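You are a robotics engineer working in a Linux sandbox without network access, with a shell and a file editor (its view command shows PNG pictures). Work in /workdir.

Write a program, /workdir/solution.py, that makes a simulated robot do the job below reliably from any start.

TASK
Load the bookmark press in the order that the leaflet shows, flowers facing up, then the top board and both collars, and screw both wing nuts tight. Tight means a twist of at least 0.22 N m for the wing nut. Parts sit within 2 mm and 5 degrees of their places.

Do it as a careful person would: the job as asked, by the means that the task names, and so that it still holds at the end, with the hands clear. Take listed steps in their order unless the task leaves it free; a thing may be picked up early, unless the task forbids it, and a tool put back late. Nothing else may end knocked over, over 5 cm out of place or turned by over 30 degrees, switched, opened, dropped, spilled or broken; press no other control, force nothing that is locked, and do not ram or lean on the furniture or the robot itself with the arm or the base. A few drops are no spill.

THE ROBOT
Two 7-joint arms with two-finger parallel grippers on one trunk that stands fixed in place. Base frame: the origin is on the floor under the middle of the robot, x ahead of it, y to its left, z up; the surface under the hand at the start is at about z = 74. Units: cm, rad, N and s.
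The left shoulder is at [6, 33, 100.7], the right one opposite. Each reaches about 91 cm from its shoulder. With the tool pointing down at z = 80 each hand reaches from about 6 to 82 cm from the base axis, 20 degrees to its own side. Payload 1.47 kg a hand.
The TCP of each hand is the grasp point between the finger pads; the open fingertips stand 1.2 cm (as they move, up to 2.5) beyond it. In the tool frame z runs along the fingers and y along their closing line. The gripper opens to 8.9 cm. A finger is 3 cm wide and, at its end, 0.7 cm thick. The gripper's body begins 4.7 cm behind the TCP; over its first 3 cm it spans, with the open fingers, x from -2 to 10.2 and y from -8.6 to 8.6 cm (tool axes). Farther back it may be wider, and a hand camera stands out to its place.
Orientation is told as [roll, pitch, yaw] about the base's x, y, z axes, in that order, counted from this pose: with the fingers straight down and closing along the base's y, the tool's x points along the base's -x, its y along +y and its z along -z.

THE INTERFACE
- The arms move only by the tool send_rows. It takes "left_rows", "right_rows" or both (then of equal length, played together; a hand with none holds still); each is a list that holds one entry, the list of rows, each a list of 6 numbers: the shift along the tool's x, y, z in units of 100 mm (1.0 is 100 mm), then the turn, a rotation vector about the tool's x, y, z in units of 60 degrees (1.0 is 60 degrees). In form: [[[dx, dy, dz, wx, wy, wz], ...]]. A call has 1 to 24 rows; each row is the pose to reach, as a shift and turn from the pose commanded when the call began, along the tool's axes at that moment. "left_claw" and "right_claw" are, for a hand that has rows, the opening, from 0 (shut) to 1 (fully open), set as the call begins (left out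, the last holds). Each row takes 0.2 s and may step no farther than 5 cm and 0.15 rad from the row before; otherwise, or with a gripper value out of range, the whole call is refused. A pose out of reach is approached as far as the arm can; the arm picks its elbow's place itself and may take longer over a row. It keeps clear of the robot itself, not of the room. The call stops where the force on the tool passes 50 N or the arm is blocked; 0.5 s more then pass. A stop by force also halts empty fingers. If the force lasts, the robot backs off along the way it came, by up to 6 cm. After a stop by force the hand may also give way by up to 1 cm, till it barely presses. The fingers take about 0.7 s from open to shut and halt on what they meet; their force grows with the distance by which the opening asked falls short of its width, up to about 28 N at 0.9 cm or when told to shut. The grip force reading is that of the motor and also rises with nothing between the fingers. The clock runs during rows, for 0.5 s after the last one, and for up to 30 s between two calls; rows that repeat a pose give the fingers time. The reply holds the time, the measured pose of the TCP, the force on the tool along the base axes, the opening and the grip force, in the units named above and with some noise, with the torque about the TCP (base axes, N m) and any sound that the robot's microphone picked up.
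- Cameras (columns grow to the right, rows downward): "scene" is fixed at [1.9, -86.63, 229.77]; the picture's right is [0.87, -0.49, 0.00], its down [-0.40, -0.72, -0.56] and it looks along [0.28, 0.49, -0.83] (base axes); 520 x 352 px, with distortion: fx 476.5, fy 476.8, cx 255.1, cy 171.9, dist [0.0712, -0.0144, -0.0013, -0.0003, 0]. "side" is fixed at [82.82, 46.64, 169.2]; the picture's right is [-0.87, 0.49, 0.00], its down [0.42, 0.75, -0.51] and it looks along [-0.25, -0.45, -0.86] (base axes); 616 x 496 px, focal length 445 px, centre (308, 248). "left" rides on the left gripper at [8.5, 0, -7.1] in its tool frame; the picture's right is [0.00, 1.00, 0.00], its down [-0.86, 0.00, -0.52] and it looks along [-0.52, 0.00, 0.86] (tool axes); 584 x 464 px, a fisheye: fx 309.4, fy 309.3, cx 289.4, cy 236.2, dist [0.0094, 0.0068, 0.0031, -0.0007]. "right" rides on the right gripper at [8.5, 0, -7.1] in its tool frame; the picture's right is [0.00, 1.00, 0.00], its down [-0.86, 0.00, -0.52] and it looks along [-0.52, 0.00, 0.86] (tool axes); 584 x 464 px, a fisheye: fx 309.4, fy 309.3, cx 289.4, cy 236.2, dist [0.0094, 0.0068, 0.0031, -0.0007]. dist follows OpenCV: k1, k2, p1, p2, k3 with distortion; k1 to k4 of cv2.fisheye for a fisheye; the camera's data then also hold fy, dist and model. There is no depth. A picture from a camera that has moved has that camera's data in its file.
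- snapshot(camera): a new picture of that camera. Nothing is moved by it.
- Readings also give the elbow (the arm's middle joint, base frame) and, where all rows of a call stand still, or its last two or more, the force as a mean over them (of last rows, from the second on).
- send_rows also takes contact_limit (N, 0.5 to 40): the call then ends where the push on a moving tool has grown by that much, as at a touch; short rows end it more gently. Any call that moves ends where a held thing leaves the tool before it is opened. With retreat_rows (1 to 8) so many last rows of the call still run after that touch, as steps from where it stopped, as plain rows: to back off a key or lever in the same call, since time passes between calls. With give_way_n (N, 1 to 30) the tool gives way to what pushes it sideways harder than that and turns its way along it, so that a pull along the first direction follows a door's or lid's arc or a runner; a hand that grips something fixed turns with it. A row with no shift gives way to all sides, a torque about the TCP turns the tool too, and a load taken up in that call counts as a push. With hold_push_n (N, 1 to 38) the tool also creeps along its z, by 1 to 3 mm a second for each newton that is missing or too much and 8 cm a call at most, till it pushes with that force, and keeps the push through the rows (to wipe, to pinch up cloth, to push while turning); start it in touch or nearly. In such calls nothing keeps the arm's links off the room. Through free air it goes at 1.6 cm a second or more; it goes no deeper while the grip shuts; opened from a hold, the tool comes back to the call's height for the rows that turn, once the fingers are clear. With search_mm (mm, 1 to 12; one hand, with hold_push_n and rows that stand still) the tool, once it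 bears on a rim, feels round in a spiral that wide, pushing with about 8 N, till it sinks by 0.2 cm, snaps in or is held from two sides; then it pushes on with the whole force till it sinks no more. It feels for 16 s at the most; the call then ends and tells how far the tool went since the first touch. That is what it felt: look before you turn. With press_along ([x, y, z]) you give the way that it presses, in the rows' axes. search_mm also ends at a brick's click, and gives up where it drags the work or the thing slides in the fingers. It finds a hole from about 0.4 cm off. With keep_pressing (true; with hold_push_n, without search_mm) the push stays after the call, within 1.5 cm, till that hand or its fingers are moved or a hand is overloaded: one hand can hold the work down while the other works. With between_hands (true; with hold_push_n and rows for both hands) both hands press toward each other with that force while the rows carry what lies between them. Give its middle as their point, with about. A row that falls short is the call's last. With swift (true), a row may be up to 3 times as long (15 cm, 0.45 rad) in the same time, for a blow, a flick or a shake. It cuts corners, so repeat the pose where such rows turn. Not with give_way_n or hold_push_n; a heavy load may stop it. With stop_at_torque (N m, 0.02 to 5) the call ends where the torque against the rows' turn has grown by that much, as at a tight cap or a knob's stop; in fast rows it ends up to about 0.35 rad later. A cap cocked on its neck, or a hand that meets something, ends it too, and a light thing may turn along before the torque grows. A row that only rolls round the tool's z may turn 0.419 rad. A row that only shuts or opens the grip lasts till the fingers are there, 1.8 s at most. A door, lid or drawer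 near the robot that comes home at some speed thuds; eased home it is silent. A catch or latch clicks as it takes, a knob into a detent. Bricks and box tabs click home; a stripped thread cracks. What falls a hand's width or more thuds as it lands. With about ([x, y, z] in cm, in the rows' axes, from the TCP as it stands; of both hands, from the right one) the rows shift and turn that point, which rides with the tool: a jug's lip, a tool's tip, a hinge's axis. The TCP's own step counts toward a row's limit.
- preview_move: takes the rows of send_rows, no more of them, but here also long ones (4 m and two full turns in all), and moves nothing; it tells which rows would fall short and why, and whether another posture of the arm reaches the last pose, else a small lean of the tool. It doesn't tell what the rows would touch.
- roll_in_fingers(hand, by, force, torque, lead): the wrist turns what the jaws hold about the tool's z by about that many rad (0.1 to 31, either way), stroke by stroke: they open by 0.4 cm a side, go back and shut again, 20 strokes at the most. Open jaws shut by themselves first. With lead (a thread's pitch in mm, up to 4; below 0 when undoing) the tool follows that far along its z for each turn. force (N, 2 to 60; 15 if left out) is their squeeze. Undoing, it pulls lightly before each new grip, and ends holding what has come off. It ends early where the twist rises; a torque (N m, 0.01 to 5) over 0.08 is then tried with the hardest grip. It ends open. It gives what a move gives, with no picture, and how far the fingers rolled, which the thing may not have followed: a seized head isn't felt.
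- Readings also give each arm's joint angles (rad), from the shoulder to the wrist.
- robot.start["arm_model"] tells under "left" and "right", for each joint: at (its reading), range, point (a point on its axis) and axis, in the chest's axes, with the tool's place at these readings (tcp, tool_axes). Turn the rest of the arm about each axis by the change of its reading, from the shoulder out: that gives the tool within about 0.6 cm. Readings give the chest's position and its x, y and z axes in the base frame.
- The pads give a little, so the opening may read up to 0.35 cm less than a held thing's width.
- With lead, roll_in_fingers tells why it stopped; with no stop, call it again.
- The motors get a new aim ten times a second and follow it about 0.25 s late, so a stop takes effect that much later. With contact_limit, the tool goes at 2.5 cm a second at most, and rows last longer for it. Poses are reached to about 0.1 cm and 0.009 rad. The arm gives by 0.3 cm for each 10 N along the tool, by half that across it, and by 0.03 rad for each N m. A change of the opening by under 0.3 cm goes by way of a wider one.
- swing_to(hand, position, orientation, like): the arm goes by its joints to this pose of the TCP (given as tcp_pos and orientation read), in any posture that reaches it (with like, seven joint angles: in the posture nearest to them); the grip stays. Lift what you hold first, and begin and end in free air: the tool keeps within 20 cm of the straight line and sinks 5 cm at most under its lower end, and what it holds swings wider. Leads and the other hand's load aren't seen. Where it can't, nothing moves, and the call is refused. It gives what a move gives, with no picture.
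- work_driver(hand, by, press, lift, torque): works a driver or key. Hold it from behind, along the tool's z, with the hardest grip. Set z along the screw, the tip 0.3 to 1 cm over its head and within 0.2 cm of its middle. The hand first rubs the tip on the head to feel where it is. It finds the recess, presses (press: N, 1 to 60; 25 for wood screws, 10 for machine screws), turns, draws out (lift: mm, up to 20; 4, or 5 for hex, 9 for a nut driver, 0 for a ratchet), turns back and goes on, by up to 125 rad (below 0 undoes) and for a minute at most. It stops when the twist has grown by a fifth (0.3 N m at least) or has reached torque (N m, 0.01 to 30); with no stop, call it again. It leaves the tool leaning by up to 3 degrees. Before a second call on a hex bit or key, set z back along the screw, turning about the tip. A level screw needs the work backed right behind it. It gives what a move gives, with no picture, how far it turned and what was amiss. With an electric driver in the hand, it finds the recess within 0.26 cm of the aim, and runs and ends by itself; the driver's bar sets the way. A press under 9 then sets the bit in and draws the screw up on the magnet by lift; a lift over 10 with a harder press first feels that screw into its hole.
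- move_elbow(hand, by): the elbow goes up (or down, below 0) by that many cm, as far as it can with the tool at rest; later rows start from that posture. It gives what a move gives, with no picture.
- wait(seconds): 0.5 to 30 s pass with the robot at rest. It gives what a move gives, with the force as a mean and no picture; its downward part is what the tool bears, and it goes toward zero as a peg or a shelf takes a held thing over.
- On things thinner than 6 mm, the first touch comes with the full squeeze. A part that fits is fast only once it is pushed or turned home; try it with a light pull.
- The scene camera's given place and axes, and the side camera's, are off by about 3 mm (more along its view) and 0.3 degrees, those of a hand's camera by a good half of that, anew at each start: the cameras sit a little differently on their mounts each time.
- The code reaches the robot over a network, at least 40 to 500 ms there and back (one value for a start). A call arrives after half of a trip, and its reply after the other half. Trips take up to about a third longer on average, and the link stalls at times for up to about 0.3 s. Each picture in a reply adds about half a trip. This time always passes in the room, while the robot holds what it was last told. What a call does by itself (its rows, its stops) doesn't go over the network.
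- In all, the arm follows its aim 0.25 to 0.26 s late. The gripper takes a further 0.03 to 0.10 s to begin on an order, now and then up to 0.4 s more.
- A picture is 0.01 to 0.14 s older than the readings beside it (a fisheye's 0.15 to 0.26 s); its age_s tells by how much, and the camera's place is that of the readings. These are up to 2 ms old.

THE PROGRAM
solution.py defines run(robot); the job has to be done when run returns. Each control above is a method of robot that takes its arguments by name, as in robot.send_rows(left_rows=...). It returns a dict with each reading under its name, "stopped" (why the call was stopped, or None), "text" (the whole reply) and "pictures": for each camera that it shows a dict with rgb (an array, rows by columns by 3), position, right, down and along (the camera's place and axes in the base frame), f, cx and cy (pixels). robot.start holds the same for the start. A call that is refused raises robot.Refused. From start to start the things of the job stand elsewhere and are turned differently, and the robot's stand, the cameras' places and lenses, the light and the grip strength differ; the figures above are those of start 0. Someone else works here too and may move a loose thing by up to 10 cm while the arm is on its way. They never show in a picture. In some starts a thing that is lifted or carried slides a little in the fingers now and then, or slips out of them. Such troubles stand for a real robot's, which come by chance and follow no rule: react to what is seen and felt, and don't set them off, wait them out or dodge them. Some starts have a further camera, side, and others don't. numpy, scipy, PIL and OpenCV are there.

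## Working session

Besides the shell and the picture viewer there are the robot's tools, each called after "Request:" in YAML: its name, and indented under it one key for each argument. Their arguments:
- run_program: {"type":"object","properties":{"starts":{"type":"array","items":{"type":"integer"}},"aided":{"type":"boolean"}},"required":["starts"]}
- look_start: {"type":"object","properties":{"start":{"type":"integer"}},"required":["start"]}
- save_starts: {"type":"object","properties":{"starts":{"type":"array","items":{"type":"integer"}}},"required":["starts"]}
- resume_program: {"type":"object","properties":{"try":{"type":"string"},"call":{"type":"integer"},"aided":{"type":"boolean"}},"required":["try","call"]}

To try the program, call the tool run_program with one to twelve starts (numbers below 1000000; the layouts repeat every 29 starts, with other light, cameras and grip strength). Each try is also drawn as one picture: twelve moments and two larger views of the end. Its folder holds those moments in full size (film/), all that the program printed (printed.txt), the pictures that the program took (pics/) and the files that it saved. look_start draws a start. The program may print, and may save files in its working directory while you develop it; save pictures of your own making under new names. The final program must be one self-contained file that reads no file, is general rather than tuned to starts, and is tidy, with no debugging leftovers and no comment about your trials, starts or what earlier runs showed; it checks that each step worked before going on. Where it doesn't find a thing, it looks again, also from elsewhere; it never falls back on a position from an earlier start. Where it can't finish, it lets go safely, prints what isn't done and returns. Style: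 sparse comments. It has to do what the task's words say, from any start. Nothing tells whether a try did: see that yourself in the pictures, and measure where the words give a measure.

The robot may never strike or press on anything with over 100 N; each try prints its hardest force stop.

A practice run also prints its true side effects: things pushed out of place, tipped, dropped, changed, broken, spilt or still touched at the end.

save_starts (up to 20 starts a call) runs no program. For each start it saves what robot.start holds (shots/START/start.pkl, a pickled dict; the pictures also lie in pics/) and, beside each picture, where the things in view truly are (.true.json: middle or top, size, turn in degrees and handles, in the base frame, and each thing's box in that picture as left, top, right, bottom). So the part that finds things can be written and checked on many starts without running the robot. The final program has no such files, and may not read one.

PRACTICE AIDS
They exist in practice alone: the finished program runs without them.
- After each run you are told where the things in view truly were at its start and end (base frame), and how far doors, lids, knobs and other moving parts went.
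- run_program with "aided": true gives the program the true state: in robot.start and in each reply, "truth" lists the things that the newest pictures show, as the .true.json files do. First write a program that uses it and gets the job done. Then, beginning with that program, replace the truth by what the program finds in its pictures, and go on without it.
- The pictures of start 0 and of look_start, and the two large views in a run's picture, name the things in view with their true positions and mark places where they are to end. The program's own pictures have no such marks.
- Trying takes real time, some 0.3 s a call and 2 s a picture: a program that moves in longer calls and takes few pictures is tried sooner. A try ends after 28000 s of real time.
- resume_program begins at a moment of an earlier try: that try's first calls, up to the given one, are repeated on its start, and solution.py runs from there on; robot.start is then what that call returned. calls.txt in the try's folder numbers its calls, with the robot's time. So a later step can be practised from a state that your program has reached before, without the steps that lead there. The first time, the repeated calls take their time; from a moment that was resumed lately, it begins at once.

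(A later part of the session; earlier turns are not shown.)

```bash
cd /workdir && sed -n 286,648p src/d_job.py
```

```text
    def straight_way(self, thing):
        """An arm and grip with which the part goes from where it lies onto the press, or a toppled one is stood up."""
        return next(((arm, grip) for arm, grip in self.takes(thing, True)
                     if thing.toppled or self.seat_for(arm, thing.kind, grip.pose.inv())), None)

    def free_places(self, arm):
        """The places at which the held part can be put down, the nearest first."""
        held, cloud, now = arm.held, self.cloud(), arm.pose * arm.held.pose
        spots = grid(np.arange(38, 74, 3), np.arange(-54, 55, 3), [TABLE], np.arange(12) * np.pi / 6)
        places = [level(*spot) for spot in spots]
        all_known = len(self.layers) + sum(not t.small for t in self.loose) + 1 >= len(ORDER)
        if all_known and not held.small:
            places += [rest.pose * level(*at) for rest in self.rests for at in grid([0], SLOTS, [RAIL_TOP], [0, np.pi])]
        places.sort(key=lambda at: norm(at.p - now.p) + 4 * abs(wrap(at.yaw - now.yaw)) - 12 * (at.p[2] > TABLE))
        hand = hand_boxes(arm.opening + 1.5)
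        for margin, place in itertools.product((1.5, 0.5), places):
            tool, (x, y, _) = place * held.pose.inv(), held.put(place).body(30).T
            near = min(norm((place.p - other.shoulder)[:2]) for other in self.arms) < 69
            if near and x.min() > 35 and abs(y).max() < 57 and arm.reaches(tool.p, tool.R):
                lift, gap = (0.3, 0.15) if place.p[2] > TABLE else (0, margin)
                roomy = room_round(held.put(place.moved(lift * UP)), cloud) > gap
                if roomy and arm.can_be_at(tool.moved(0.3 * UP), 4, hand, cloud):
                    yield place

    # ---- taking and putting down

    def recognise_small(self, view, thing):
        """As recognise. The last sighting stands if the press hides the part from here."""
        p, fits = thing.pose.p, []
        if not thing.toppled:
            found = [t for t in spot_small(view, p[2]) if t.kind == thing.kind and same_place(t, thing)]
            fits = [fit_small(view, thing.kind, t.pose.p, (7, 7, 5, 4, 3, 2, 2)) for t in found + [thing]]
            fits = [fit for fit in fits if support(view, fit).get(0, 0) > 0.6]
        if thing.kind == "toppled nut":
            seen = match_nut([view], p)
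            fits = [thing] if seen.score > 0.45 and norm(seen.pose.p - p) < 0.7 else []
        elif thing.kind.endswith("collar") and not fits:
            seen = fit_toppled_collar(view, p, either_way(0.5))
            debug("on rim", seen.pose.p, seen.pose.yaw, support(view, seen))  #DBG
            fits = [seen] if quality(view, seen) > 0.72 else []
        hidden = p[2] < TABLE + 1 and any(self.behind_press(view, corner) for corner in thing.body(9)[::2])
        return next(iter(fits), thing if hidden else None)

    def recognise(self, arm, thing):
        """The part as the hand's camera shows it, if it is about where it was thought to be."""
        views, reaches = [arm.look()], (12, 9, 7, 5, 4, 3, 2, 2)
        if thing.small:
            return self.recognise_small(views[0], thing)
        if thing is self.base:
            return self.base if self.sight_press(views[0]) else None
        seen = lay_flat(views, refine(views, thing, LOOSE, reaches))
        if seen.pose.tilt > 0.01 or not borne_out(views[0], seen):
            here, across = arm.aim, heading(seen.pose.yaw + np.pi / 2)
            self.travel(arm, here.moved(4 * UP + 5 * across * np.sign(across @ (arm.shoulder - here.p))))
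            views.append(arm.look())
            self.arrive(arm, here)
            seen = best_fit(views, [seen, thing], reaches)
        debug_seen(views[0], thing, seen)  #DBG
        thing.face_down &= plate_kind(views[0], seen.pose, seen.size[2]) != thing.kind
        return seen if any(borne_out(view, seen) for view in views) else None

    def plate_in_hand(self, arm, view):
        """Measures how the held plate sits in the fingers. False if the picture doesn't show it there."""
        tries = grid([0, -1, 1, -2, 2], [0, -0.35, 0.35], [0, -0.12, 0.12, -0.3, 0.3])
        best, pivot = (0.0, None), Pose([0, 0, arm.held.pose.p[2]])
        for x, z, pitch in sorted(tries, key=lambda t: norm(t / [1, 0.35, 0.12])):
            guess = view.tool * pivot * Pose([x, 0, z], rot(0, pitch, 0)) * pivot.inv() * arm.held.pose
            fit = refine([view], Thing(arm.held.kind, guess), IN_JAWS, (9, 7, 5, 4, 3, 2, 2))
            shares = list(support(view, fit).values()) or [0]
            best = max(best, (0.7 * np.mean(shares) + 0.3 * min(shares), fit), key=lambda b: b[0])
            if best[0] > 0.75:
                break
        if best[0] > 0.5:
            arm.held.pose = view.tool.inv() * best[1].pose
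        debug_held(arm, view, best)  #DBG
        return best[0] > 0.5

    def small_in_hand(self, arm, view, first=False):
        """Measures where the held collar or nut sits. False if it has slid, for one picture can't tell which way."""
        guess = Thing(arm.held.kind, view.tool * arm.held.pose)
        fit = refine([view], guess, upright(0.3, 0.1), (6, 5, 4, 3, 2, 2))
        change = fit.pose.p - guess.pose.p
        steady = norm(change) < (0.35 if first else 0.16) and quality(view, fit, 2) > 0.62
        debug("small", fit.kind, arm.held.pose.p, (view.tool.inv() * fit.pose).p, support(view, fit), steady)  #DBG
        if steady:
            arm.held.pose = view.tool.inv() * fit.pose.moved(0 * change if first else -0.5 * change)
        else:  #DBG
            debug_draw(view, fit, "small")  #DBG
        return steady

    def in_hand(self, arm, view):
        seen = self.small_in_hand(arm, view) if arm.held.small else self.plate_in_hand(arm, view)
        if not seen:
            arm.check_hold()
        return seen

    def approach(self, arm, thing, tool):
        """Looks at the part from over the tool's pose. False if it lies so differently that it needs a new plan."""
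        before, hand, cloud = thing.pose, hand_boxes(FULL_OPENING), self.cloud(thing)
        height = next((z for z in (5, 6.5) if clearance(tool.moved(z * UP), hand, cloud) > 0.4), 8)
        self.arrive(arm, tool.moved(height * UP))
        seen = self.recognise(arm, thing)
        if not seen:
            self.forget(thing)
            raise Lost(before.p)
        yaw = before.yaw + (0 if thing.kind == "collar" else wrap(seen.pose.yaw - before.yaw, np.pi))
        thing.pose = seen.pose * level(0, 0, 0, yaw - seen.pose.yaw)
        change, same, thing.kind = before.inv() * thing.pose, seen.kind == thing.kind, seen.kind
        return same and norm(change.p) < 0.5 and norm(rotvec(change.R)) < (0.2 if thing.small else 0.05)

    def grasp(self, arm, grip, thing):
        """Shuts the fingers on the part. False if that has to be planned anew."""
        if not self.approach(arm, thing, thing.pose * grip.pose):
            return False
        tool = thing.pose * grip.pose
        arm.go(tool.moved((thing.size[2] + 1.2) * UP), opening=grip.opening, stride=1.5)
        if not (arm.feel_to(tool) and arm.pose.p[2] > tool.p[2] + 0.25):
            if arm.shut_on(grip):
                return True
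            arm.set_jaws(grip.opening)
        arm.go(tool.moved(5 * UP))
        return False

    def lift(self, arm, thing):
        """Lifts the part that the fingers have just shut on; they have centred it, and squared a plate."""
        held = arm.pose.inv() * thing.pose
        if not thing.small:
            bite, across = Pose([0, 0, held.p[2]]), held.R[:, 1] * np.sign(held.R[1, 1])
            held = bite * Pose([0, 0, 0], rot_onto(across, vec(0, 1, 0))) * bite.inv() * held
        held.p[1] = 0
        arm.held, arm.held_width = thing.put(held), arm.opening
        self.forget(thing)
        if thing.small:
            self.small_in_hand(arm, arm.look(), first=True)
        on_studs = any(thing.covers(self.tip(end)) for end in (-1, 1))
        arm.rise(TIP_Z + 3 - thing.pose.p[2] if on_studs else 2.5, stride=1.0)
        if not thing.small:
            self.in_hand(arm, arm.look())

    def set_down(self, arm, place):
        self.arrive(arm, (place * arm.held.pose.inv()).moved(2 * UP))
        if not arm.held.small:
            self.in_hand(arm, arm.look())
        tool = place * arm.held.pose.inv()
        arm.go(tool.moved(1.5 * UP))
        arm.feel_to(tool.moved(-0.1 * UP), limit=3)
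        self.loose.append(arm.held.put(place))
        arm.let_go(arm.opening + 1.5)
        arm.rise(4, stride=2)

    def restage(self, arm):
        """Puts the held part down, if it can be at a place from which it goes straight onto the press."""
        places = itertools.islice(self.free_places(arm), 300)
        handy = (place for place in places if self.straight_way(arm.held.put(place)))
        place = next(handy, None) or next(self.free_places(arm), None)
        debug("restage", place and place.p)  #DBG
        if not place:
            raise Trouble(f"there is no room to put the {arm.held.kind} down")
        self.set_down(arm, place)

    def stand_up(self, arm, grip, thing):
        """Puts a toppled part down to be looked at anew: upright if the hand can tilt so far, else more handily."""
        arm.held, arm.held_width = thing.put(grip.pose.inv()), arm.opening
        if grip.plain:
            tool = pointing_down([0, 0, 0], 0, 1.1)
            x, z = (tool * arm.held.pose).p[0], tool.at(finger_corners(arm.opening))[:, 2].min()
            arm.held = Thing(thing.kind.split()[1], tool.inv() * level(x, 0, z - 0.1, np.pi / 2))
        self.forget(thing)
        arm.rise(4, stride=1.0)
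        self.restage(arm)
        raise Lost(self.loose.pop().pose.p)

    def turn_over(self, arm):
        """Holds the plate up on end for the other hand to take from behind. Gives the arm that then has it."""
        other, plate = self.arms[arm is self.arms[0]], arm.held
        held = plate.pose * level(0, 0, 0, np.pi * (plate.pose.R[0, 0] < 0))
        front = pointing_down([42, 0, 100], -arm.sign * np.pi / 2, np.pi / 2) * Pose([0, 0, 2], rot(np.pi, 0, 0))
        self.arrive(arm, front * held.inv())
        back, offset = arm.pose * held * Pose([0, 0, plate.size[2]], rot(np.pi, 0, 0)), held.inv().p[0]
        grip = Grip(plate.kind, 0, 0, offset=offset - np.copysign(4.6, offset), depth=plate.size[2] + 0.4)
        ready, tool = (back * Pose([0, 0, gap]) * grip.pose for gap in (8, 0))
        taken = not (other.go(ready) or other.feel_to(tool)) and other.shut_on(grip)
        debug("handover", taken, other.pose.p - tool.p, other.opening)  #DBG
        if taken:
            other.held, other.held_width = Thing(plate.kind, other.pose.inv() * back, plate.score), other.opening
        keeper, self.active = (other, arm) if taken else (arm, other)
        self.active.let_go(FULL_OPENING)
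        self.active.go(self.active.aim * Pose([0, 0, -12]))
        return keeper

    def drags(self, thing):
        """Ways to draw a part under the fingertips to where it is easy to grip: (arm, tool poses, its last place)."""
        cloud, flat = self.cloud(thing), level(*thing.pose.p[:2], TABLE, thing.pose.yaw)
        hand = hand_boxes(0 if thing.small else 2)
        offsets, slides = ([0], [0]) if thing.small else (either_way(6.5), either_way(6, 11, 16))
        if thing.pose.tilt > 0.3:  # down a slope the fingertips would only slip
            slides = slides[1:]
        moves = grid([3, 5, 7, 9, 12, 15], np.arange(16) * np.pi / 8, offsets, slides)
        for far, way, x, slide in sorted(moves, key=lambda move: move[0] + abs(move[3])):
            path = [Thing(thing.kind, pose) for pose in trail(flat, x, slide * flat.R[:, 0], far * heading(way))]
            rubs = np.diff([part.covers(cloud).sum() for part in path[::3]]).max() > 0
            if rubs or room_round(path[-1], cloud) < 1 or path[-1].pose.p[0] < 33:
                continue
            if not any(grip.cost < 2.5 for _, grip in itertools.islice(self.takes(path[-1], False, thing), 1)):
                continue
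            for lean, turn, arm in itertools.product((0, 0.35, 0.65, 0.95), either_way(0.5, 1.57), self.arms):
                tool = pointing_down(thing.pose.at([x, 0, thing.size[2]]), arm.bearing(flat.p) + turn, lean)
                tool = tool * Pose([1.5 * (lean > 0), 0, -fingertip(2)])
                tools = [part.pose * flat.inv() * tool for part in path]
                sunk = tools[-1].moved((TABLE - thing.pose.p[2]) * UP)
                if all(arm.can_be_at(pose, 5, hand, cloud) for pose in (tool, tools[10], sunk)):
                    debug("drag", thing.kind, thing.pose.p, thing.pose.tilt, slide, far, way, x, lean, turn, arm.side, path[-1].pose.p, path[-1].pose.yaw)  #DBG
                    yield arm, tools, path[-1].pose
                    break

    def shoves(self, thing):
        """Ways to push a part along from behind, past the press if it is up against that. As for drags."""
        cloud, hand, behind = self.cloud(thing), hand_boxes(0), max(thing.size[:2]) / 2 + 2.5
        yaws = self.base.pose.yaw + np.arange(16) * np.pi / 8 if thing.small else thing.pose.yaw + vec(0, np.pi)
        asides = vec(*either_way(0.7, 1.4, 2.1)) * (0.6 if thing.small else np.cos(thing.pose.tilt))
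        postures = grid([0, 0.35, 0.65], asides, either_way(1.57, 0.8, 2.35, 3.14)[1:] + [0])
        for spare_small, far, yaw in grid([True, False], [10, 7, 13, 17], yaws):
            flat = Thing(thing.kind, level(*thing.pose.p[:2], TABLE, yaw))
            goal = flat.put(flat.pose * Pose([far, 0, 0]))
            obstacles = ((self.cloud(thing, False, spare_small), 0.5), (self.cloud(thing, small=False), -1.8))
            if goal.body(9)[:, 0].min() < 27 or any(goal.covers(*o).sum() > flat.covers(*o).sum() for o in obstacles):
                continue
            if thing.small and room_round(goal, cloud) < 1 + spare_small:
                continue
            for (lean, aside, turn), arm in itertools.product(postures, self.arms):
                tool = pointing_down(flat.pose.at([-behind, aside, 1.5 * np.sin(lean)]), yaw + turn, lean)
                tool = tool * Pose([0, 0, -fingertip(0)])
                tools = [tool.moved(x * heading(yaw)) for x in np.linspace(0, far + 1.5, 21)]
                if all(arm.can_be_at(tool, 5, hand, cloud) for tool in tools[::2]):
                    debug("shove", thing.kind, thing.pose.p, thing.pose.tilt, far, yaw, lean, aside, turn, arm.side, goal.pose.p)  #DBG
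                    yield arm, tools + tools[-3:-2], goal.pose
                    break

    def tip_over(self, plate):
        """Tips a plate that stands steeply away from the press by its upper edge, if a fingertip gets behind that."""
        across = heading(plate.pose.yaw + np.pi / 2)
        away, cloud = across * np.sign(across @ (plate.pose.p - self.base.pose.p)), self.cloud(plate)
        postures = grid([1.5, 0.9, 0.4], [0, 0.35, 0.65], either_way(1.57) + [np.pi], either_way(3, 6))
        for (depth, lean, turn, x), arm in itertools.product(postures, self.arms):
            foot, edge = sorted(plate.pose.at(grid([x], [-2.6, 2.6], [plate.size[2] / 2])), key=lambda p: p[2])
            start = edge - 3 * away + (1.5 * np.sin(lean) - depth) * UP
            tool = pointing_down(start, plate.pose.yaw + turn, lean) * Pose([0, 0, -fingertip(0)])
            tools = [tool.moved(far * away) for far in np.linspace(0, 4.5 + (foot - edge) @ away, 4)]
            if all(arm.can_be_at(tool, 5, hand_boxes(0), cloud, 0.35) for tool in tools):
                debug("tip over", plate.kind, plate.pose.p, plate.pose.tilt, depth, lean, turn, x, arm.side)  #DBG
                self.arrive(arm, tool.moved(5 * UP))
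                arm.set_jaws(0)
                arm.feel_to(*tools)
                arm.rise(5)
                self.forget(plate)
                raise Lost(foot + 2.6 * away)

    def nudge(self, thing, patience):
        """Drags or shoves an awkward part in a way not yet tried on it as it lies. False if there is none."""
        tried = [means for means, before in self.nudged if coincide(before, thing)]
        no_purchase = thing.toppled or thing.kind == "nut" or (thing.pose.tilt > 0.05 and self.crowds_press(thing))
        for means in sorted((self.shoves, self.drags) if no_purchase else (self.drags, self.shoves), key=tried.count):
            count, dragging = tried.count(means), means == self.drags
            for arm, tools, goal in itertools.islice(means(thing), count, patience):
                if not self.approach(arm, thing, tools[0]):
                    return True
                arm.set_jaws(2 if dragging and not thing.small else 0)
                arm.go(tools[0].moved(1.5 * UP), stride=1)
                arm.feel_to(tools[0].moved((-1.0 if dragging else -0.2) * UP), limit=2)
                arm.play([tool.raised_to(arm.aim.p[2]) for tool in tools[:1] * 2 + tools],
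                         hold_push_n=4 if dragging else 2, press_along=(-UP @ arm.aim.R).tolist())
                arm.rise(5, stride=1)
                self.nudged.append((means, thing))
                self.forget(thing)
                raise Lost(goal.p)
        return False

    def fetch(self, kind):
        """Ends with such a part in a hand that can fit it, after putting it down nearer if need be."""
        for attempt in range(12):
            parts = self.parts(kind)[:self.steps.count(kind)]
            if not parts:
                self.search(kind)
                continue
            parts = [t for t in parts if self.crowds_press(t)] or parts
            plans = [(*way, t) for t in parts for way in [self.straight_way(t)] if way]
            straight = bool(plans)
            plans = plans or [(*way, t) for t in parts for way in itertools.islice(self.takes(t, False), 1)]
            arm, grip, thing = min(plans, key=lambda plan: plan[1].cost + 0.3 * (plan[0] is not self.active),
                                   default=(None, None, parts[0]))
            if thing.pose.tilt > 0.9:
                self.tip_over(thing)
            awkward = not grip or attempt > 7 or (grip.cost > 3.5 and not thing.small)
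            if awkward and self.nudge(thing, 1 if grip else 4):
                continue
            if not grip:
                self.forget(thing)
                raise Lost(thing.pose.p)
            debug("fetch", kind, thing.pose.p, arm.side, straight, "cost", grip.cost, "skew", grip.skew, grip.pose.p)  #DBG
            if self.grasp(arm, grip, thing):
                if thing.toppled:
                    self.stand_up(arm, grip, thing)
                self.lift(arm, thing)
                if straight and not thing.face_down:
                    return arm
                self.restage(self.turn_over(arm) if straight else arm)
        raise Trouble(f"the {kind} could not be gripped")

    # ---- the press

    def stud_reach(self, base):
        """The reach to spare for a hand upright over the farther stud."""
        tools = [pointing_down(base.at([end * STUD_X, 0, STUD_TOP + 4.3]), 0) for end in (-1, 1)]
        return min(max(arm.spare_reach(tool.p, tool.R) for arm in self.arms) for tool in tools)

    def draw_press_near(self):
        """Slides the press a little toward the robot if a stud is out of reach."""
        for _ in range(4):
            if self.stud_reach(self.base.pose) > 1.2:
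                return
            cloud, start = self.cloud(press=False), self.base.pose
            goals = [level(*start.p + far * heading(way), start.yaw + turn) for far, way, turn in
                     grid([1, 2, 3, 4, 6, 9], np.arange(16) * np.pi / 8, np.linspace(-0.3, 0.3, 7))]
            goals.sort(key=lambda g: norm(g.p - start.p) + 8 * abs(wrap(g.yaw - start.yaw)))
            goals = (g for g in goals if self.stud_reach(g) > 2 and room_round(Thing("base", g), cloud) > 0.5)
            goal = next(goals, None)
            way = goal and next(((arm, grip) for arm, grip in self.takes(self.base, False) if not grip.skew
                                 and arm.can_be_at(goal * grip.pose, 5, hand_boxes(FULL_OPENING), cloud)), None)
            if not way:
                break
            arm, grip = way
            debug("draw", start.p, start.yaw, goal.p, goal.yaw, arm.side, grip.cost, grip.pose.p)  #DBG
            if self.grasp(arm, grip, self.base):
                arm.go(goal * self.base.pose.inv() * arm.aim, stride=0.5)
                arm.set_jaws(FULL_OPENING)
                self.adopt_base(goal)
                arm.rise(8)
                self.locate_press(arm)
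        raise Trouble("the studs are out of reach")

    def sight_tip(self, view, end):
        tip = spot_tip(view, self.tip(end), 1.0 if "board" in self.layers else 0.45)
        if tip is not None:
            self.base.pose = self.base.pose.moved(tip - self.tip(end))
        return tip is not None

    def sight_press(self, view):
        """Measures the press anew, first by its uppermost part and then by its studs. False if it isn't there."""
        lid = refine([view], self.lid(), FLAT, (9, 7, 5, 4, 3, 2, 2))
        debug("lid", lid.kind, self.lid().pose.local(lid.pose.p), wrap(lid.pose.yaw - self.base.pose.yaw), support(view, lid), plate_kind(view, lid.pose, lid.size[2]), "share", threaded_share(view, lid))  #DBG
        bare = not any(self.on_stud.values())
        if (threaded_share if bare else edge_share)(view, lid) < 0.58 or not looks_like(view, lid):
            debug_draw(view, lid, "lid")  #DBG
            return False
        before = self.base.pose  #DBG
        ends = [[-STUD_X, 0, 0], [STUD_X, 0, 0]]
        if norm(lid.pose.at(ends) - self.lid().pose.at(ends)).max() > 0.25:
            self.adopt_base(lid.pose)
        near = np.sign(self.base.pose.local(view.camera.p)[0])
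        if norm((view.camera.p - self.tip(near))[:2]) < 4:
            self.sight_tip(view, near)
        if bare:
```

```bash
cd /workdir && grep -n "^def \|^class " src/b_see.py && sed -n '/^def guess_fallen/,/^def spot_small/p' src/b_see.py | head -150; cat dev/raw.py; cat dev/rm.py
```

```text
4:class View:
58:def line(a, b, count):
63:def arc(x, z, radius, count, middle=0.0, span=2 * np.pi):
68:def flanks(x, low, high, radius, eye, count):
73:def outline(kind, eye):
111:def join(features):
115:def match_edges(view, thing, reach, faintest=0.03):
139:def tint(change):
144:def support(view, thing):
150:def pose_rows(points, gradient, pose):
154:def weights(error, reach):
158:def upright(shift, turn):
169:def refine(views, thing, slack=FLAT, reaches=(7, 7, 5, 4, 3, 2, 2)):
181:def calibrate(views, things):
204:class Plan:
247:def rectangle(kind):
253:def plate_kind(view, pose, height):
273:def quality(view, thing, hidden=0):
281:def borne_out(view, plate):
285:def misfit(views, thing):
289:def lay_flat(views, thing):
299:def best_fit(views, guesses, reaches):
308:def fit_plate(view, guess):
322:def spot_plates(view):
332:def guess_fallen(views, kind, about):
342:def spot_fallen(views, kind, about, guesses):
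362:def looks_like(view, plate):
368:def spot_press(view, kind="base", z=TABLE):
380:def edge_share(view, plate):
386:def fit_studs(view, base):
390:def threaded_share(view, plate):
397:def spot_tip(view, expected, reach):
408:def wing_yaw(view, nut):
417:def small_kind(view, p):
433:def fit_small(view, kind, p, reaches):
440:def nut_near(view, place):
446:def shows_collar(view, place):
452:def fit_toppled_collar(view, p, shifts=(0,)):
457:def spot_small(view, z=TABLE):
479:def steel(view, xs, ys):
485:def steel_spots(views):
495:def nut_solids(pitch, roll, yaw):
504:def match_nut(views, p, cell=0.1, half=28):
526:def same_place(a, b):
530:def coincide(a, b):
534:def distinct(things, same=same_place):
543:def bars(rest):
549:def spot_rests(views, plates):
568:def spot_leaflet(views):
def guess_fallen(views, kind, about):
    """Poses near a place at which a plate may be lying, leaning or propped on a stud."""
    postures = {TABLE + 2: grid(either_way(0.55), [0], [0]), TIP_Z - 1.5: grid([0], either_way(0.35), [0])}
    for view, (z, tilts) in itertools.product(views, postures.items()):
        places = Plan(view, z, 0.3, 0.07).candidates(rectangle(kind), PLATE_YAWS, 0.12, 1.8)
        for (_, p, yaw), tilt in itertools.product(places, tilts):
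            if norm((p - about)[:2]) < 16:
                yield level(*p, yaw) * Pose([0, 0, -0.4], rot(*tilt))


def spot_fallen(views, kind, about, guesses):
    """The plates at those guesses that may be of that kind, either way up, the likeliest first."""
    def facing(pose):
        return [view for view in views if pose.local(view.camera.p)[2] > 6]

    found, ranked = [], []
    for guess in (pose for pose in guesses if len(facing(pose)) > 1):
        plate = refine(facing(guess), Thing(kind, guess), FALLEN, (16, 14, 12, 10, 8, 6, 4, 3, 2))
        plate.score = np.mean([quality(view, plate, 3) for view in facing(guess)])
        if plate.score > 0.65:
            found.append(plate)
    for plate in (lay_flat(views, plate) for plate in distinct(found, coincide)):
        faces = [plate_kind(view, plate.pose, plate.size[2]) for view in facing(plate.pose)]
        debug("fallen", plate.pose.p, plate.pose.tilt, plate.score, faces)  #DBG
        if kind in faces or 2 * sum(face in PLAIN for face in faces) > len(faces):
            plate.face_down = kind not in (*faces, *PLAIN)
            ranked.append((norm((plate.pose.p - about)[:2]) - 20 * faces.count(kind), plate))
    return [plate for _, plate in sorted(ranked, key=lambda entry: entry[0])]


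def looks_like(view, plate):
    """False if the face is that of another kind of plate. Bare wood, card and felt may look alike."""
    alike = {"base": PLAIN, "card": PLAIN, "felt": PLAIN, "board": ("card", "glare")}.get(plate.kind, ())
    return plate_kind(view, plate.pose, plate.size[2]) in (None, plate.kind, *alike)


def spot_press(view, kind="base", z=TABLE):
    """The press, by its uppermost part, which is of that kind and has its underside at z."""
    plan, found = Plan(view, z + SIZE[kind][2], 0.3, 0.07), []
    for _, p, yaw in plan.candidates(rectangle(kind), PLATE_YAWS, 0.24, 2.5):
        top = refine([view], Thing(kind, level(*p[:2], z, yaw)), FLAT, (5, 4, 3, 3, 2, 2))
        studs = 1.0 if kind == "board" else quality(view, Thing("studs", top.pose.raised_to(TABLE)), 1)
        top.score = (2 * edge_share(view, top) + studs) / 3
        if top.score > 0.75 and looks_like(view, top):
            found.append(top)
    return distinct(found)


def edge_share(view, plate):
    """How well the picture bears out a plate's sides and ends, of which one may be out of sight."""
    shares = [share for feature, share in support(view, plate).items() if feature < 4]
    return float(np.mean(shares)) if len(shares) > 2 else 0.0


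def fit_studs(view, base):
    return refine([view], Thing("studs", base.raised_to(TABLE)), upright(0.1, 0.01), (4, 3, 3, 2, 2))


def threaded_share(view, plate):
    """How well the picture bears out a plate's edges, its holes, and the studs that stand in them."""
    holes = [share for feature, share in support(view, plate).items() if feature > 3]
    studs = list(support(view, fit_studs(view, plate.pose)).values())
    return (edge_share(view, plate) + np.mean(holes or 0) + np.mean(studs or 0)) / 3


def spot_tip(view, expected, reach):
    """Where the bright tip of a stud is, seen from above; None if it isn't near the expected place."""
    shifts = grid(*[np.arange(-reach, reach + 0.01, 0.03)] * 2, [0])
    disc, rim = (view.read(view.rgb, view.pixel(expected + shifts[:, None] + ring)).min(-1) for ring in
                 (np.r_[arc(0, 0, 0.16, 10)[0], arc(0, 0, 0.06, 3)[0]], arc(0, 0, 0.275, 16)[0]))
    score = np.log((np.percentile(disc, 20, axis=1) + 20) / (np.percentile(rim, 75, axis=1) + 20))
    tip = refine([view], Thing("tip", Pose(expected + shifts[score.argmax()])), FLAT, (2, 2, 2))
    debug("tip", tip.pose.p - expected, score.max(), quality(view, tip))  #DBG
    return tip.pose.p if score.max() > 0.15 and score.max() + quality(view, tip) > 0.8 else None


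def wing_yaw(view, nut):
    """The yaw at which the most grey lies where the tops of the wings would be."""
    tops = np.array([[s * x, 0, z] for s in (-1, 1) for x, z in ((0.9, 1.6), (1.1, 1.9), (1.35, 2.1), (1.6, 2.05))])
    yaws = np.arange(45) * np.pi / 45
    points = np.array([(nut.pose * level(0, 0, 0, yaw)).at(tops) for yaw in yaws])
    blue = np.log(view.read(view.rgb, view.pixel(points)) + 10) @ vec(-0.7, 0, 1)
    return yaws[blue.mean(1).argmax()]


def small_kind(view, p):
    """Whether the ring round `p` is brass or steel, as against what lies about it."""
    ring, about = view.colours(p + arc(0, 0, 0.52, 16)[0]), view.colours(p + arc(0, 0, 2.3, 24)[0])
    if len(ring) < 12 or len(about) < 12:
        return None
    green, blue = view.hues(np.median(ring, 0))
    table_green, table_blue = view.hues(np.median(about, 0))
    if not (-0.55 < table_green < -0.03 and table_blue < -0.15):
        return None
    if np.median(ring[:, :2]) > np.log(255):
        return "glare"
    if blue - green < table_blue - table_green - 0.12 or (green > table_green + 0.1 and blue < green - 0.3):
        return "collar"
    return "nut" if blue > table_blue + 0.2 and blue > -0.45 else None


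def fit_small(view, kind, p, reaches):
    part = Thing(kind, level(*p))
    if kind == "nut":
        part.pose = level(*p, wing_yaw(view, part))
    return refine([view], part, FLAT, reaches)


def nut_near(view, place):
    guesses = (Thing("nut", place * Pose(shift)) for shift in grid(either_way(0.3, 0.6), either_way(0.2, 0.4), [0]))
    fits = (refine([view], guess, upright(0.3, 0.3), (6, 5, 4, 3, 2, 2)) for guess in guesses)
    return max(fits, key=lambda nut: support(view, nut).get(0, 0) - 0.3 * norm(nut.pose.p - place.p))


def shows_collar(view, place):
    collar = refine([view], Thing("collar", place), FLAT, (5, 4, 3, 2, 2))
    debug("collar seen", norm((view.camera.p - place.p)[:2]), collar.pose.p - place.p, support(view, collar))  #DBG
    return norm(collar.pose.p - place.p) < 0.25 and support(view, collar).get(0, 0) > 0.6


def fit_toppled_collar(view, p, shifts=(0,)):
    guesses = (level(p[0] + x, p[1] + y, p[2], yaw) for x, y, yaw in grid(shifts, shifts, np.arange(12) * np.pi / 12))
    return max((refine([view], Thing("toppled collar", guess)) for guess in guesses), key=lambda t: quality(view, t))


def spot_small(view, z=TABLE):
import sys; sys.path.insert(0,'/workdir/dev')
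from looks import *
CAM=Pose([8.5,0,-7.1],np.array([[0,1,0],[-0.857,0,-0.515],[-0.515,0,0.857]]).T)
def raw(run):
    d=glob.glob(f'/workdir/runs/{run}*')[0]
    calls=[l.split() for l in open(d+'/calls.txt') if l[0].isdigit()]
    snaps=[int(c[0]) for c in calls if c[3]=='snapshot']; P=sorted(glob.glob(d+'/pics/*.png'))[-len(snaps):]
    fix={'left':np.zeros(6),'right':np.zeros(6)}
    def get(i,opening=8.86):
        j=json.load(open(P[i][:-4]+'.json')); j['rgb']=cv2.imread(P[i])[...,::-1]
        u,_,w=np.linalg.svd(np.array([j[k] for k in('right','down','along')],float).T)
        v=View(j,fix['left' if 'left' in P[i] else 'right'],Pose(j['position'],u@w)*CAM.inv(),opening); v.call=snaps[i]; v.path=P[i]; return v
    get.n=len(P); get.calls=snaps
    return get
import sys,glob,cv2,numpy as np
def mont(run,calls,name,k=0.66,n=4):
    d=glob.glob(f'/workdir/runs/{run}*')[0]
    C=[l.split() for l in open(d+'/calls.txt') if l[0].isdigit()]
    snaps=[int(c[0]) for c in C if c[3]=='snapshot']; P=sorted(glob.glob(d+'/pics/*.png'))[-len(snaps):]
    print(run,'waits',[c[0] for c in C if c[3]=='wait'],'snaps',snaps)
    ims=[]
    for c in calls:
        i=int(np.argmin([abs(s-c) for s in snaps])); im=cv2.resize(cv2.imread(P[i]),None,fx=k,fy=k,interpolation=cv2.INTER_AREA); cv2.putText(im,str(snaps[i]),(4,16),0,.55,(0,0,255),2); ims.append(im)
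    while len(ims)%n: ims.append(0*ims[0])
    if ims: cv2.imwrite(f'/workdir/view/{name}.png',np.vstack([np.hstack(ims[i:i+n]) for i in range(0,len(ims),n)]))
if __name__=='__main__': mont(sys.argv[1],list(map(int,sys.argv[3:])),sys.argv[2])
```

```bash
cd /workdir && python dev/rm.py 039_start539 f539 125 128 131 133 135 137 139 141 143 145 147 149; sed -n 118,150p runs/039_start539/calls.txt | cut -c1-220; cat src/a_head.py | sed -n 1,165p
```

```text
039_start539 waits ['129'] snaps [4, 6, 8, 10, 12, 14, 16, 19, 21, 23, 25, 27, 29, 31, 34, 43, 46, 52, 55, 57, 61, 64, 70, 73, 75, 80, 82, 88, 91, 93, 97, 100, 106, 109, 111, 113, 115, 119, 121, 127, 131, 133, 135, 137, 139, 141, 143, 145, 148, 150, 152, 154, 156, 158, 160, 163, 165, 167, 169, 171, 173, 175, 177, 181, 183, 185, 187]
118 255.8 s send_rows
119 256.0 s snapshot
120 261.3 s send_rows
121 261.5 s snapshot
122 264.1 s send_rows
123 266.0 s send_rows
124 267.9 s send_rows
125 269.4 s send_rows
126 271.9 s send_rows
127 272.1 s snapshot
128 277.3 s send_rows
129 278.5 s wait
130 279.6 s send_rows
131 279.8 s snapshot
132 282.2 s send_rows
133 282.4 s snapshot
134 285.1 s send_rows
135 285.2 s snapshot
136 288.1 s send_rows
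137 288.3 s snapshot
138 293.0 s send_rows
139 293.2 s snapshot
140 301.6 s send_rows
141 301.8 s snapshot
142 304.1 s send_rows
143 304.3 s snapshot
144 306.5 s send_rows
145 306.7 s snapshot
146 312.4 s send_rows
147 316.5 s send_rows
148 316.7 s snapshot
149 319.5 s send_rows
150 319.7 s snapshot
"""Loads the bookmark press and screws its wing nuts tight. Units: cm, rad, N."""
import contextlib
import functools
import itertools

import cv2
import numpy as np
from scipy.spatial.transform import Rotation

TABLE, TABLE_HUES = 74.0, (-0.33, -0.72)
ORDER = ("felt", "pink", "card", "white", "card", "blue", "felt", "board")
PLAIN = ("card", "felt", "glare")
SIZE = {
    "base": (23.0, 5.8, 1.6), "board": (20.6, 5.2, 1.2), "felt": (20.6, 5.2, 0.5),
    "card": (20.6, 5.2, 0.4), "pink": (20.6, 5.2, 0.3), "white": (20.6, 5.2, 0.3),
    "blue": (20.6, 5.2, 0.3), "collar": (2.0, 2.0, 1.0), "nut": (3.8, 1.5, 2.1),
    "toppled collar": (1.0, 2.0, 1.95), "toppled nut": (2.8, 3.6, 1.5), "rest": (13.2, 33.0, 1.2),
}
STUD_X, STUD_R, STUD_TOP, TIP_R, HOLE_R = 8.8, 0.3, 7.3, 0.225, 0.425
TIP_Z = TABLE + STUD_TOP
HUB_R, HUB_TOP, LEAD_IN, PITCH = 0.735, 0.88, 0.25, 0.1
RAIL_TOP, RAIL_X, SLOTS = 1.2, 6.2, (-12.3, -4.1, 4.1, 12.3)
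FULL_OPENING = 8.86
TIGHT = 0.36
UP = np.array([0.0, 0.0, 1.0])


class Trouble(Exception):
    """A step that could not be done."""


class Lost(Exception):
    """A part is not where it should be; the argument is where it was last known."""


class Unreached(Exception):
    """An arm did not get to a pose that was thought to be within its reach."""


def vec(*values):
    return np.array(values, float)


def norm(v):
    return np.linalg.norm(v, axis=-1)


def rot(*v):
    return Rotation.from_rotvec(v).as_matrix()


def rotvec(R):
    return Rotation.from_matrix(R).as_rotvec()


def rot_onto(a, b):
    """The least rotation that takes the unit vector a to b."""
    axis = np.cross(a, b)
    return rot(*axis / (norm(axis) + 1e-12) * np.arctan2(norm(axis), a @ b))


def wrap(angle, period=2 * np.pi):
    return (angle + period / 2) % period - period / 2


def heading(angle):
    return vec(np.cos(angle), np.sin(angle), 0)


def grid(*axes):
    return np.stack(np.meshgrid(*axes, indexing="ij"), -1).reshape(-1, len(axes)).astype(float)


def either_way(*sizes):
    return [0.0] + [sign * size for size in sizes for sign in (1, -1)]


class Pose:
    def __init__(self, p, R=np.eye(3)):
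        self.p, self.R = np.array(p, float), R

    def __mul__(self, other):
        return Pose(self.at(other.p), self.R @ other.R)

    def at(self, points):
        return np.asarray(points) @ self.R.T + self.p

    def local(self, points):
        return (np.asarray(points) - self.p) @ self.R

    def inv(self):
        return Pose(-self.p @ self.R, self.R.T)

    def moved(self, shift):
        return Pose(self.p + shift, self.R)

    def turned(self, angle):
        return Pose(self.p, rot(0, 0, angle) @ self.R)

    def raised_to(self, z):
        return Pose([self.p[0], self.p[1], z], self.R)

    @property
    def yaw(self):
        return np.arctan2(self.R[1, 0], self.R[0, 0])

    @property
    def tilt(self):
        return np.arccos(min(1.0, abs(self.R[2, 2])))


def level(x, y, z, yaw=0.0):
    return Pose([x, y, z], rot(0, 0, yaw))


def pointing_down(p, head, lean=0.0, roll=0.0):
    """Tool pose with its camera toward `head` and its fingers leaning that way."""
    return Pose(p, rot(0, 0, head) @ rot(0, -lean, 0) @ rot(np.pi + roll, 0, 0))


def trail(pose, x, *legs):
    """The poses of a flat part that is drawn along by the point x of its middle line, its far end trailing."""
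    poses, (p, yaw) = [pose], (pose.at([x, 0, 0]), pose.yaw)
    for leg in legs:
        count = round(20 * norm(leg) / sum(map(norm, legs)))
        for _ in range(count):
            p, yaw = p + leg / count, yaw + (x and leg / count @ heading(yaw + np.pi / 2) / (x + 10 * np.sign(x)))
            poses.append(level(*p - x * heading(yaw), yaw))
    return poses


def fingertip(opening):
    return np.interp(opening, [0, 1.1, 2.2, 3.63, 5.32, 6.65, 8.88], [2.46, 2.53, 2.52, 2.43, 2.22, 1.94, 1.22])


class Thing:
    """A part, posed by the middle of its underside."""

    def __init__(self, kind, pose, score=0.0, face_down=False):
        self.kind, self.pose, self.score, self.face_down = kind, pose, score, face_down

    def put(self, pose):
        return Thing(self.kind, pose, self.score, self.face_down)

    @property
    def size(self):
        return SIZE[self.kind]

    @property
    def small(self):
        return self.size[0] < 5

    @property
    def toppled(self):
        return self.kind.startswith("toppled")

    def body(self, step=0.6, grow=0.0):
        length, width, height = self.size
        axes = [np.linspace(-d / 2 - grow, d / 2 + grow, int(d / step) + 2) for d in (length, width)]
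        return self.pose.at(grid(*axes, [0, height]))

    def covers(self, point, grow=0.0):
        return (abs(self.pose.local(point)[..., :2]) < np.array(self.size[:2]) / 2 + grow).all(-1)
```

View /workdir/view/f539.png

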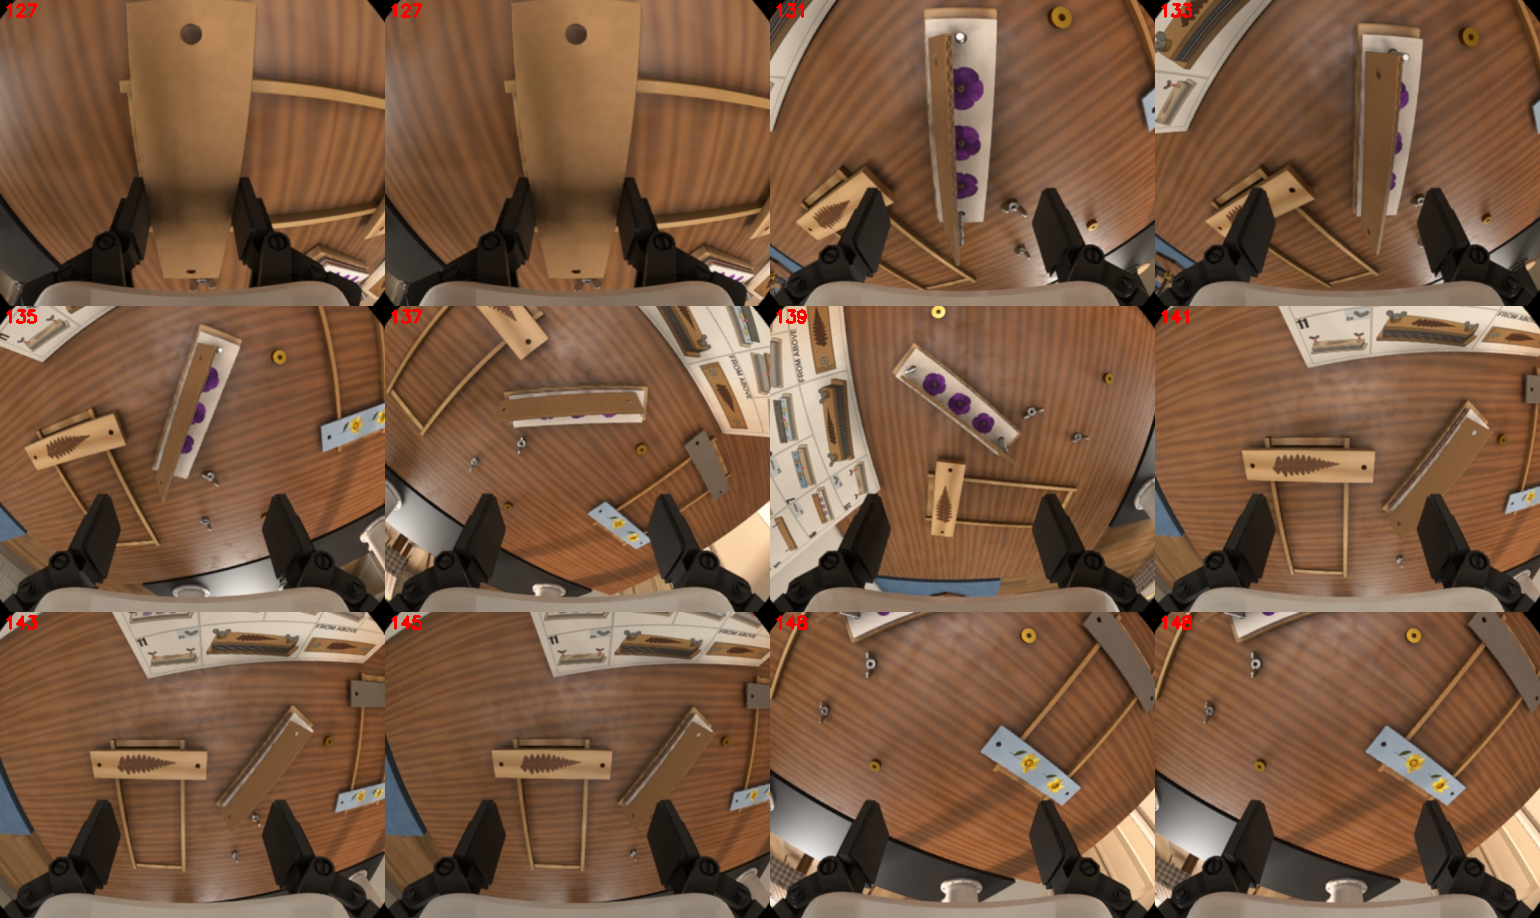

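```bash
cd /workdir && ls runs/039_start539/ | head; cat dev/looks.py | head -40; ls runs/039_start539/pics | head -5; sed -n '/^class Grip/,/^class Arm/p' src/c_arm.py; sed -n 158,180p src/b_see.py; sed -n 273,331p src/b_see.py
```

```text
calls.txt
film
film.png
pics
printed.txt
solution.py
import sys; sys.path.insert(0,'/workdir/dev')
from data import *
import json,os
def looks(run):
    run=glob.glob(f'/workdir/runs/{run}*')[0]
    L=pickle.load(open(run+'/looks.pkl','rb')); P=sorted(glob.glob(run+'/pics/*.png')); P=P[len(P)-len(L):]
    final={l[1]:l[5] for l in L}
    first={l[1]:i for i,l in reversed(list(enumerate(L)))}; casts={}
    def cast(side):
        if side not in casts: casts[side]=get(L[first[side]][0]).cast
        return casts[side]
    def get(c,fix=None):
        i=int(np.argmin([abs(l[0]-c) for l in L])); l=L[i]; j=json.load(open(P[i][:-4]+'.json'))
        j['rgb']=cv2.imread(P[i])[...,::-1]
        v=View(j,final[l[1]].copy() if fix is None else fix,Pose(l[2],l[3]),l[4],None if i==first[l[1]] else cast(l[1])); v.call=l[0]; v.opening=l[4]; return v
    get.calls=[l[0] for l in L]; get.dir=run
    return get
def crop(v,ths,centre,half=45,k=5,load=0):
    im=draw(v,ths,k,load); c=((v.pixel(centre)+.5)*k).astype(int); h=half*k
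    im=cv2.copyMakeBorder(im,h,h,h,h,cv2.BORDER_CONSTANT); c=np.clip(c,0,[im.shape[1]-2*h,im.shape[0]-2*h]); im=im[c[1]:c[1]+2*h,c[0]:c[0]+2*h].copy()
    cv2.putText(im,str(getattr(v,'call','')),(4,16),0,.55,(0,0,255),2); return im
def sheet(ims,n=4,name='a'):
    ims=list(ims)
    while len(ims)%n: ims.append(0*ims[0])
    cv2.imwrite(f'/workdir/view/{name}.png',np.vstack([np.hstack(ims[i:i+n]) for i in range(0,len(ims),n)]))
000_left.json
000_left.png
000_right.json
000_right.png
000_scene.json
class Grip:
    """A way to hold a part: the tool's pose in the part's axes. Only a plain one will do to fit the part."""

    def __init__(self, kind, cost, head, lean=0.0, roll=0.0, skew=0.0, offset=0.0, depth=0.0):
        length, width, height = SIZE[kind]
        across = {"collar": 2.0, "nut": 3.8 if abs(skew) > 1 else 1.4}.get(kind, width)
        self.cost, self.skew, self.width = cost, skew, across
        if length > 5:
            self.plain = not (roll or skew) and lean <= 0.2 and abs(offset) <= 2.5
            self.opening = min(FULL_OPENING, (width + 3 * abs(np.sin(skew))) / np.cos(skew) + 1.4)
        else:
            self.plain = {"toppled nut": lean < 0, "toppled collar": True}.get(kind, not (skew or lean or offset))
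            self.opening = 5.6 if skew else across + 2.0
        R = pointing_down([0, 0, 0], head + skew, lean, roll).R
        bite = R @ vec(-1.5 * min(1, lean / 0.6), 0, fingertip(across))
        lowest = max(min(R[2] @ [x, y, fingertip(across)] for x in (-1.5, 1.5)) for y in (-across / 2, across / 2))
        self.pose = Pose(offset * heading(head) + [-bite[0], -bite[1], height - depth - lowest], R)
        self.feet = self.pose.at(np.r_[finger_corners(across), finger_corners(self.opening)])


@functools.lru_cache(None)
def grips(kind):
    """All the grips for a kind of part, the best first."""
    leans, height = (0, 0.1, 0.2, 0.35, 0.5, 0.65, 0.8, 0.95), SIZE[kind][2]
    if kind == "collar":
        ways = [Grip(kind, 4 * lean + abs(offset), head, lean, offset=offset, depth=0.85)
                for head in np.arange(24) * np.pi / 12 for lean in leans for offset in either_way(0.7)]
    elif kind == "nut":
        ways = [Grip(kind, 4 * lean + 3 * abs(skew), head, lean, skew=skew, depth=1.9) for head in (0, np.pi)
                for lean in leans for skew in either_way(0.25, 0.5, 1.35, 1.57)]
    elif kind.startswith("toppled"):
        ways = [Grip(kind, 2 * abs(lean), head, lean, depth=1.48)
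                for head, lean in np.r_[[[0, -0.35]], grid((0, np.pi), leans[:4])]]
    else:
        depths = (height - 0.2, 0.65, 0.35) if height > 1 else (height + 0.35, height - 0.03)
        rolls, skews, offsets = either_way(0.08, 0.2, 0.4), either_way(0.2, 0.4, 0.55), either_way(2.3, 4.5, 6.5)
        ways = []
        for head, lean, roll, skew, offset, depth in grid((0, np.pi), leans, rolls, skews, offsets, depths):
            cost = 3 * lean + 9 * abs(roll) + 7 * abs(skew) + 0.2 * abs(offset) + 2 * (depths[0] - depth)
            if cost < 10.5 and (abs(roll) < 0.3 or not skew):
                ways.append(Grip(kind, cost, head, lean, roll, skew, offset, depth))
    ways.sort(key=lambda way: way.cost)
    return ways, np.array([way.pose.p for way in ways]), np.array([way.pose.R for way in ways])


def upright(shift, turn):
    return vec(shift, shift, 0.005, 0.001, 0.001, turn)


# How far a part may be off its guessed pose, along and about its own axes.
FLAT = vec(9, 9, 0.01, 0.001, 0.001, 1)
LOOSE = vec(9, 9, 1, 0.3, 0.1, 1)
FALLEN = vec(9, 9, 2, 0.4, 0.2, 1)
IN_JAWS = vec(1.5, 0.1, 0.3, 0.002, 0.15, 0.02)


def refine(views, thing, slack=FLAT, reaches=(7, 7, 5, 4, 3, 2, 2)):
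    """Fits the part's pose to the edges in the pictures."""
    thing, total = thing.put(thing.pose), np.zeros(6)
    for reach in reaches:
        points, error, gradient, _ = join([match_edges(view, thing, reach) for view in views])
        rows, w = pose_rows(points, gradient, thing.pose), weights(error, reach)
        stiffness = np.diag(1 / slack ** 2)
        step = np.linalg.solve(rows.T * w @ rows + stiffness + np.eye(6), rows.T * w @ error - stiffness @ total)
        thing.pose, total = thing.pose * Pose(step[:3], rot(*step[3:])), total + step
    return thing


def quality(view, thing, hidden=0):
    """The share of the part's outline that the picture bears out; 0 if more than `hidden` features are unseen."""
    shares = list(support(view, thing).values())
    if len(shares) < len(outline(thing.kind, UP)) - hidden:
        return 0.0
    return float(np.mean(shares))


def borne_out(view, plate):
    return quality(view, plate, hidden=2) > 0.75 and min(support(view, plate).values()) > 0.25


def misfit(views, thing):
    return np.minimum(abs(np.concatenate([match_edges(view, thing, 3)[1] for view in views])), 1.5).mean()


def lay_flat(views, thing):
    """Refits a plate as lying level, if it nearly does so on the table or on a rest."""
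    for z in (TABLE, TABLE + RAIL_TOP):
        if abs(thing.pose.p[2] - z) < 0.5 and thing.pose.tilt < 0.2:
            flat = refine(views, thing.put(level(*thing.pose.p[:2], z, thing.pose.yaw)), FLAT, (5, 4, 3, 2, 2))
            if misfit(views, flat) < misfit(views, thing) + 0.08:
                return flat
    return thing


def best_fit(views, guesses, reaches):
    """The best of the fits from these guesses and from the last one rolled, since a side may pass for an edge."""
    pivot = Pose([0, 0, guesses[-1].size[2]])
    rolled = [guesses[-1].put(guesses[-1].pose * pivot * Pose([0, 0, 0], rot(roll, 0, 0)) * pivot.inv())
              for roll in (-0.24, -0.12, 0.12, 0.24)]
    fits = [refine(views, guess, LOOSE, reaches) for guess in guesses + rolled]
    return lay_flat(views, max(fits, key=lambda fit: sum(quality(view, fit, 4) for view in views)))


def fit_plate(view, guess):
    """The plate that lies about as the guess does, of whatever kind its face shows; None if there is none."""
    guess = refine([view], guess, LOOSE, (4, 4, 3, 3, 2, 2))
    face = quality(view, guess) > 0.7 and plate_kind(view, guess.pose, guess.size[2])
    if not face:
        return None
    kind, trust = ("card", 0.25) if face == "glare" else (face, 1.0)
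    plate = Thing(kind, guess.pose * Pose([0, 0, guess.size[2] - SIZE[kind][2]]))
    plate = lay_flat([view], refine([view], plate, LOOSE, (4, 3, 3, 2, 2)))
    plate.score = trust * quality(view, plate)
    whole = plate.score > 0.8 * trust and min(support(view, plate).values()) > 0.3
    return plate if whole and -1.2 < plate.body(30)[:, 2].min() - TABLE < 2.8 else None


def spot_plates(view):
    plan, found = Plan(view, TABLE + 1.6, 0.3, 0.07), []
    for score, p, yaw in plan.candidates(rectangle("card"), PLATE_YAWS, 0.24, 2.5):
        shapes = [("card", 0)] + [("board", roll) for roll in either_way(0.3) if score > 0.35]
        fits = (fit_plate(view, Thing(kind, level(*p, yaw) * Pose([0, 0, -SIZE[kind][2]], rot(roll, 0, 0))))
                for kind, roll in shapes)
        found += itertools.islice(filter(None, fits), 1)
    return distinct(found)
```

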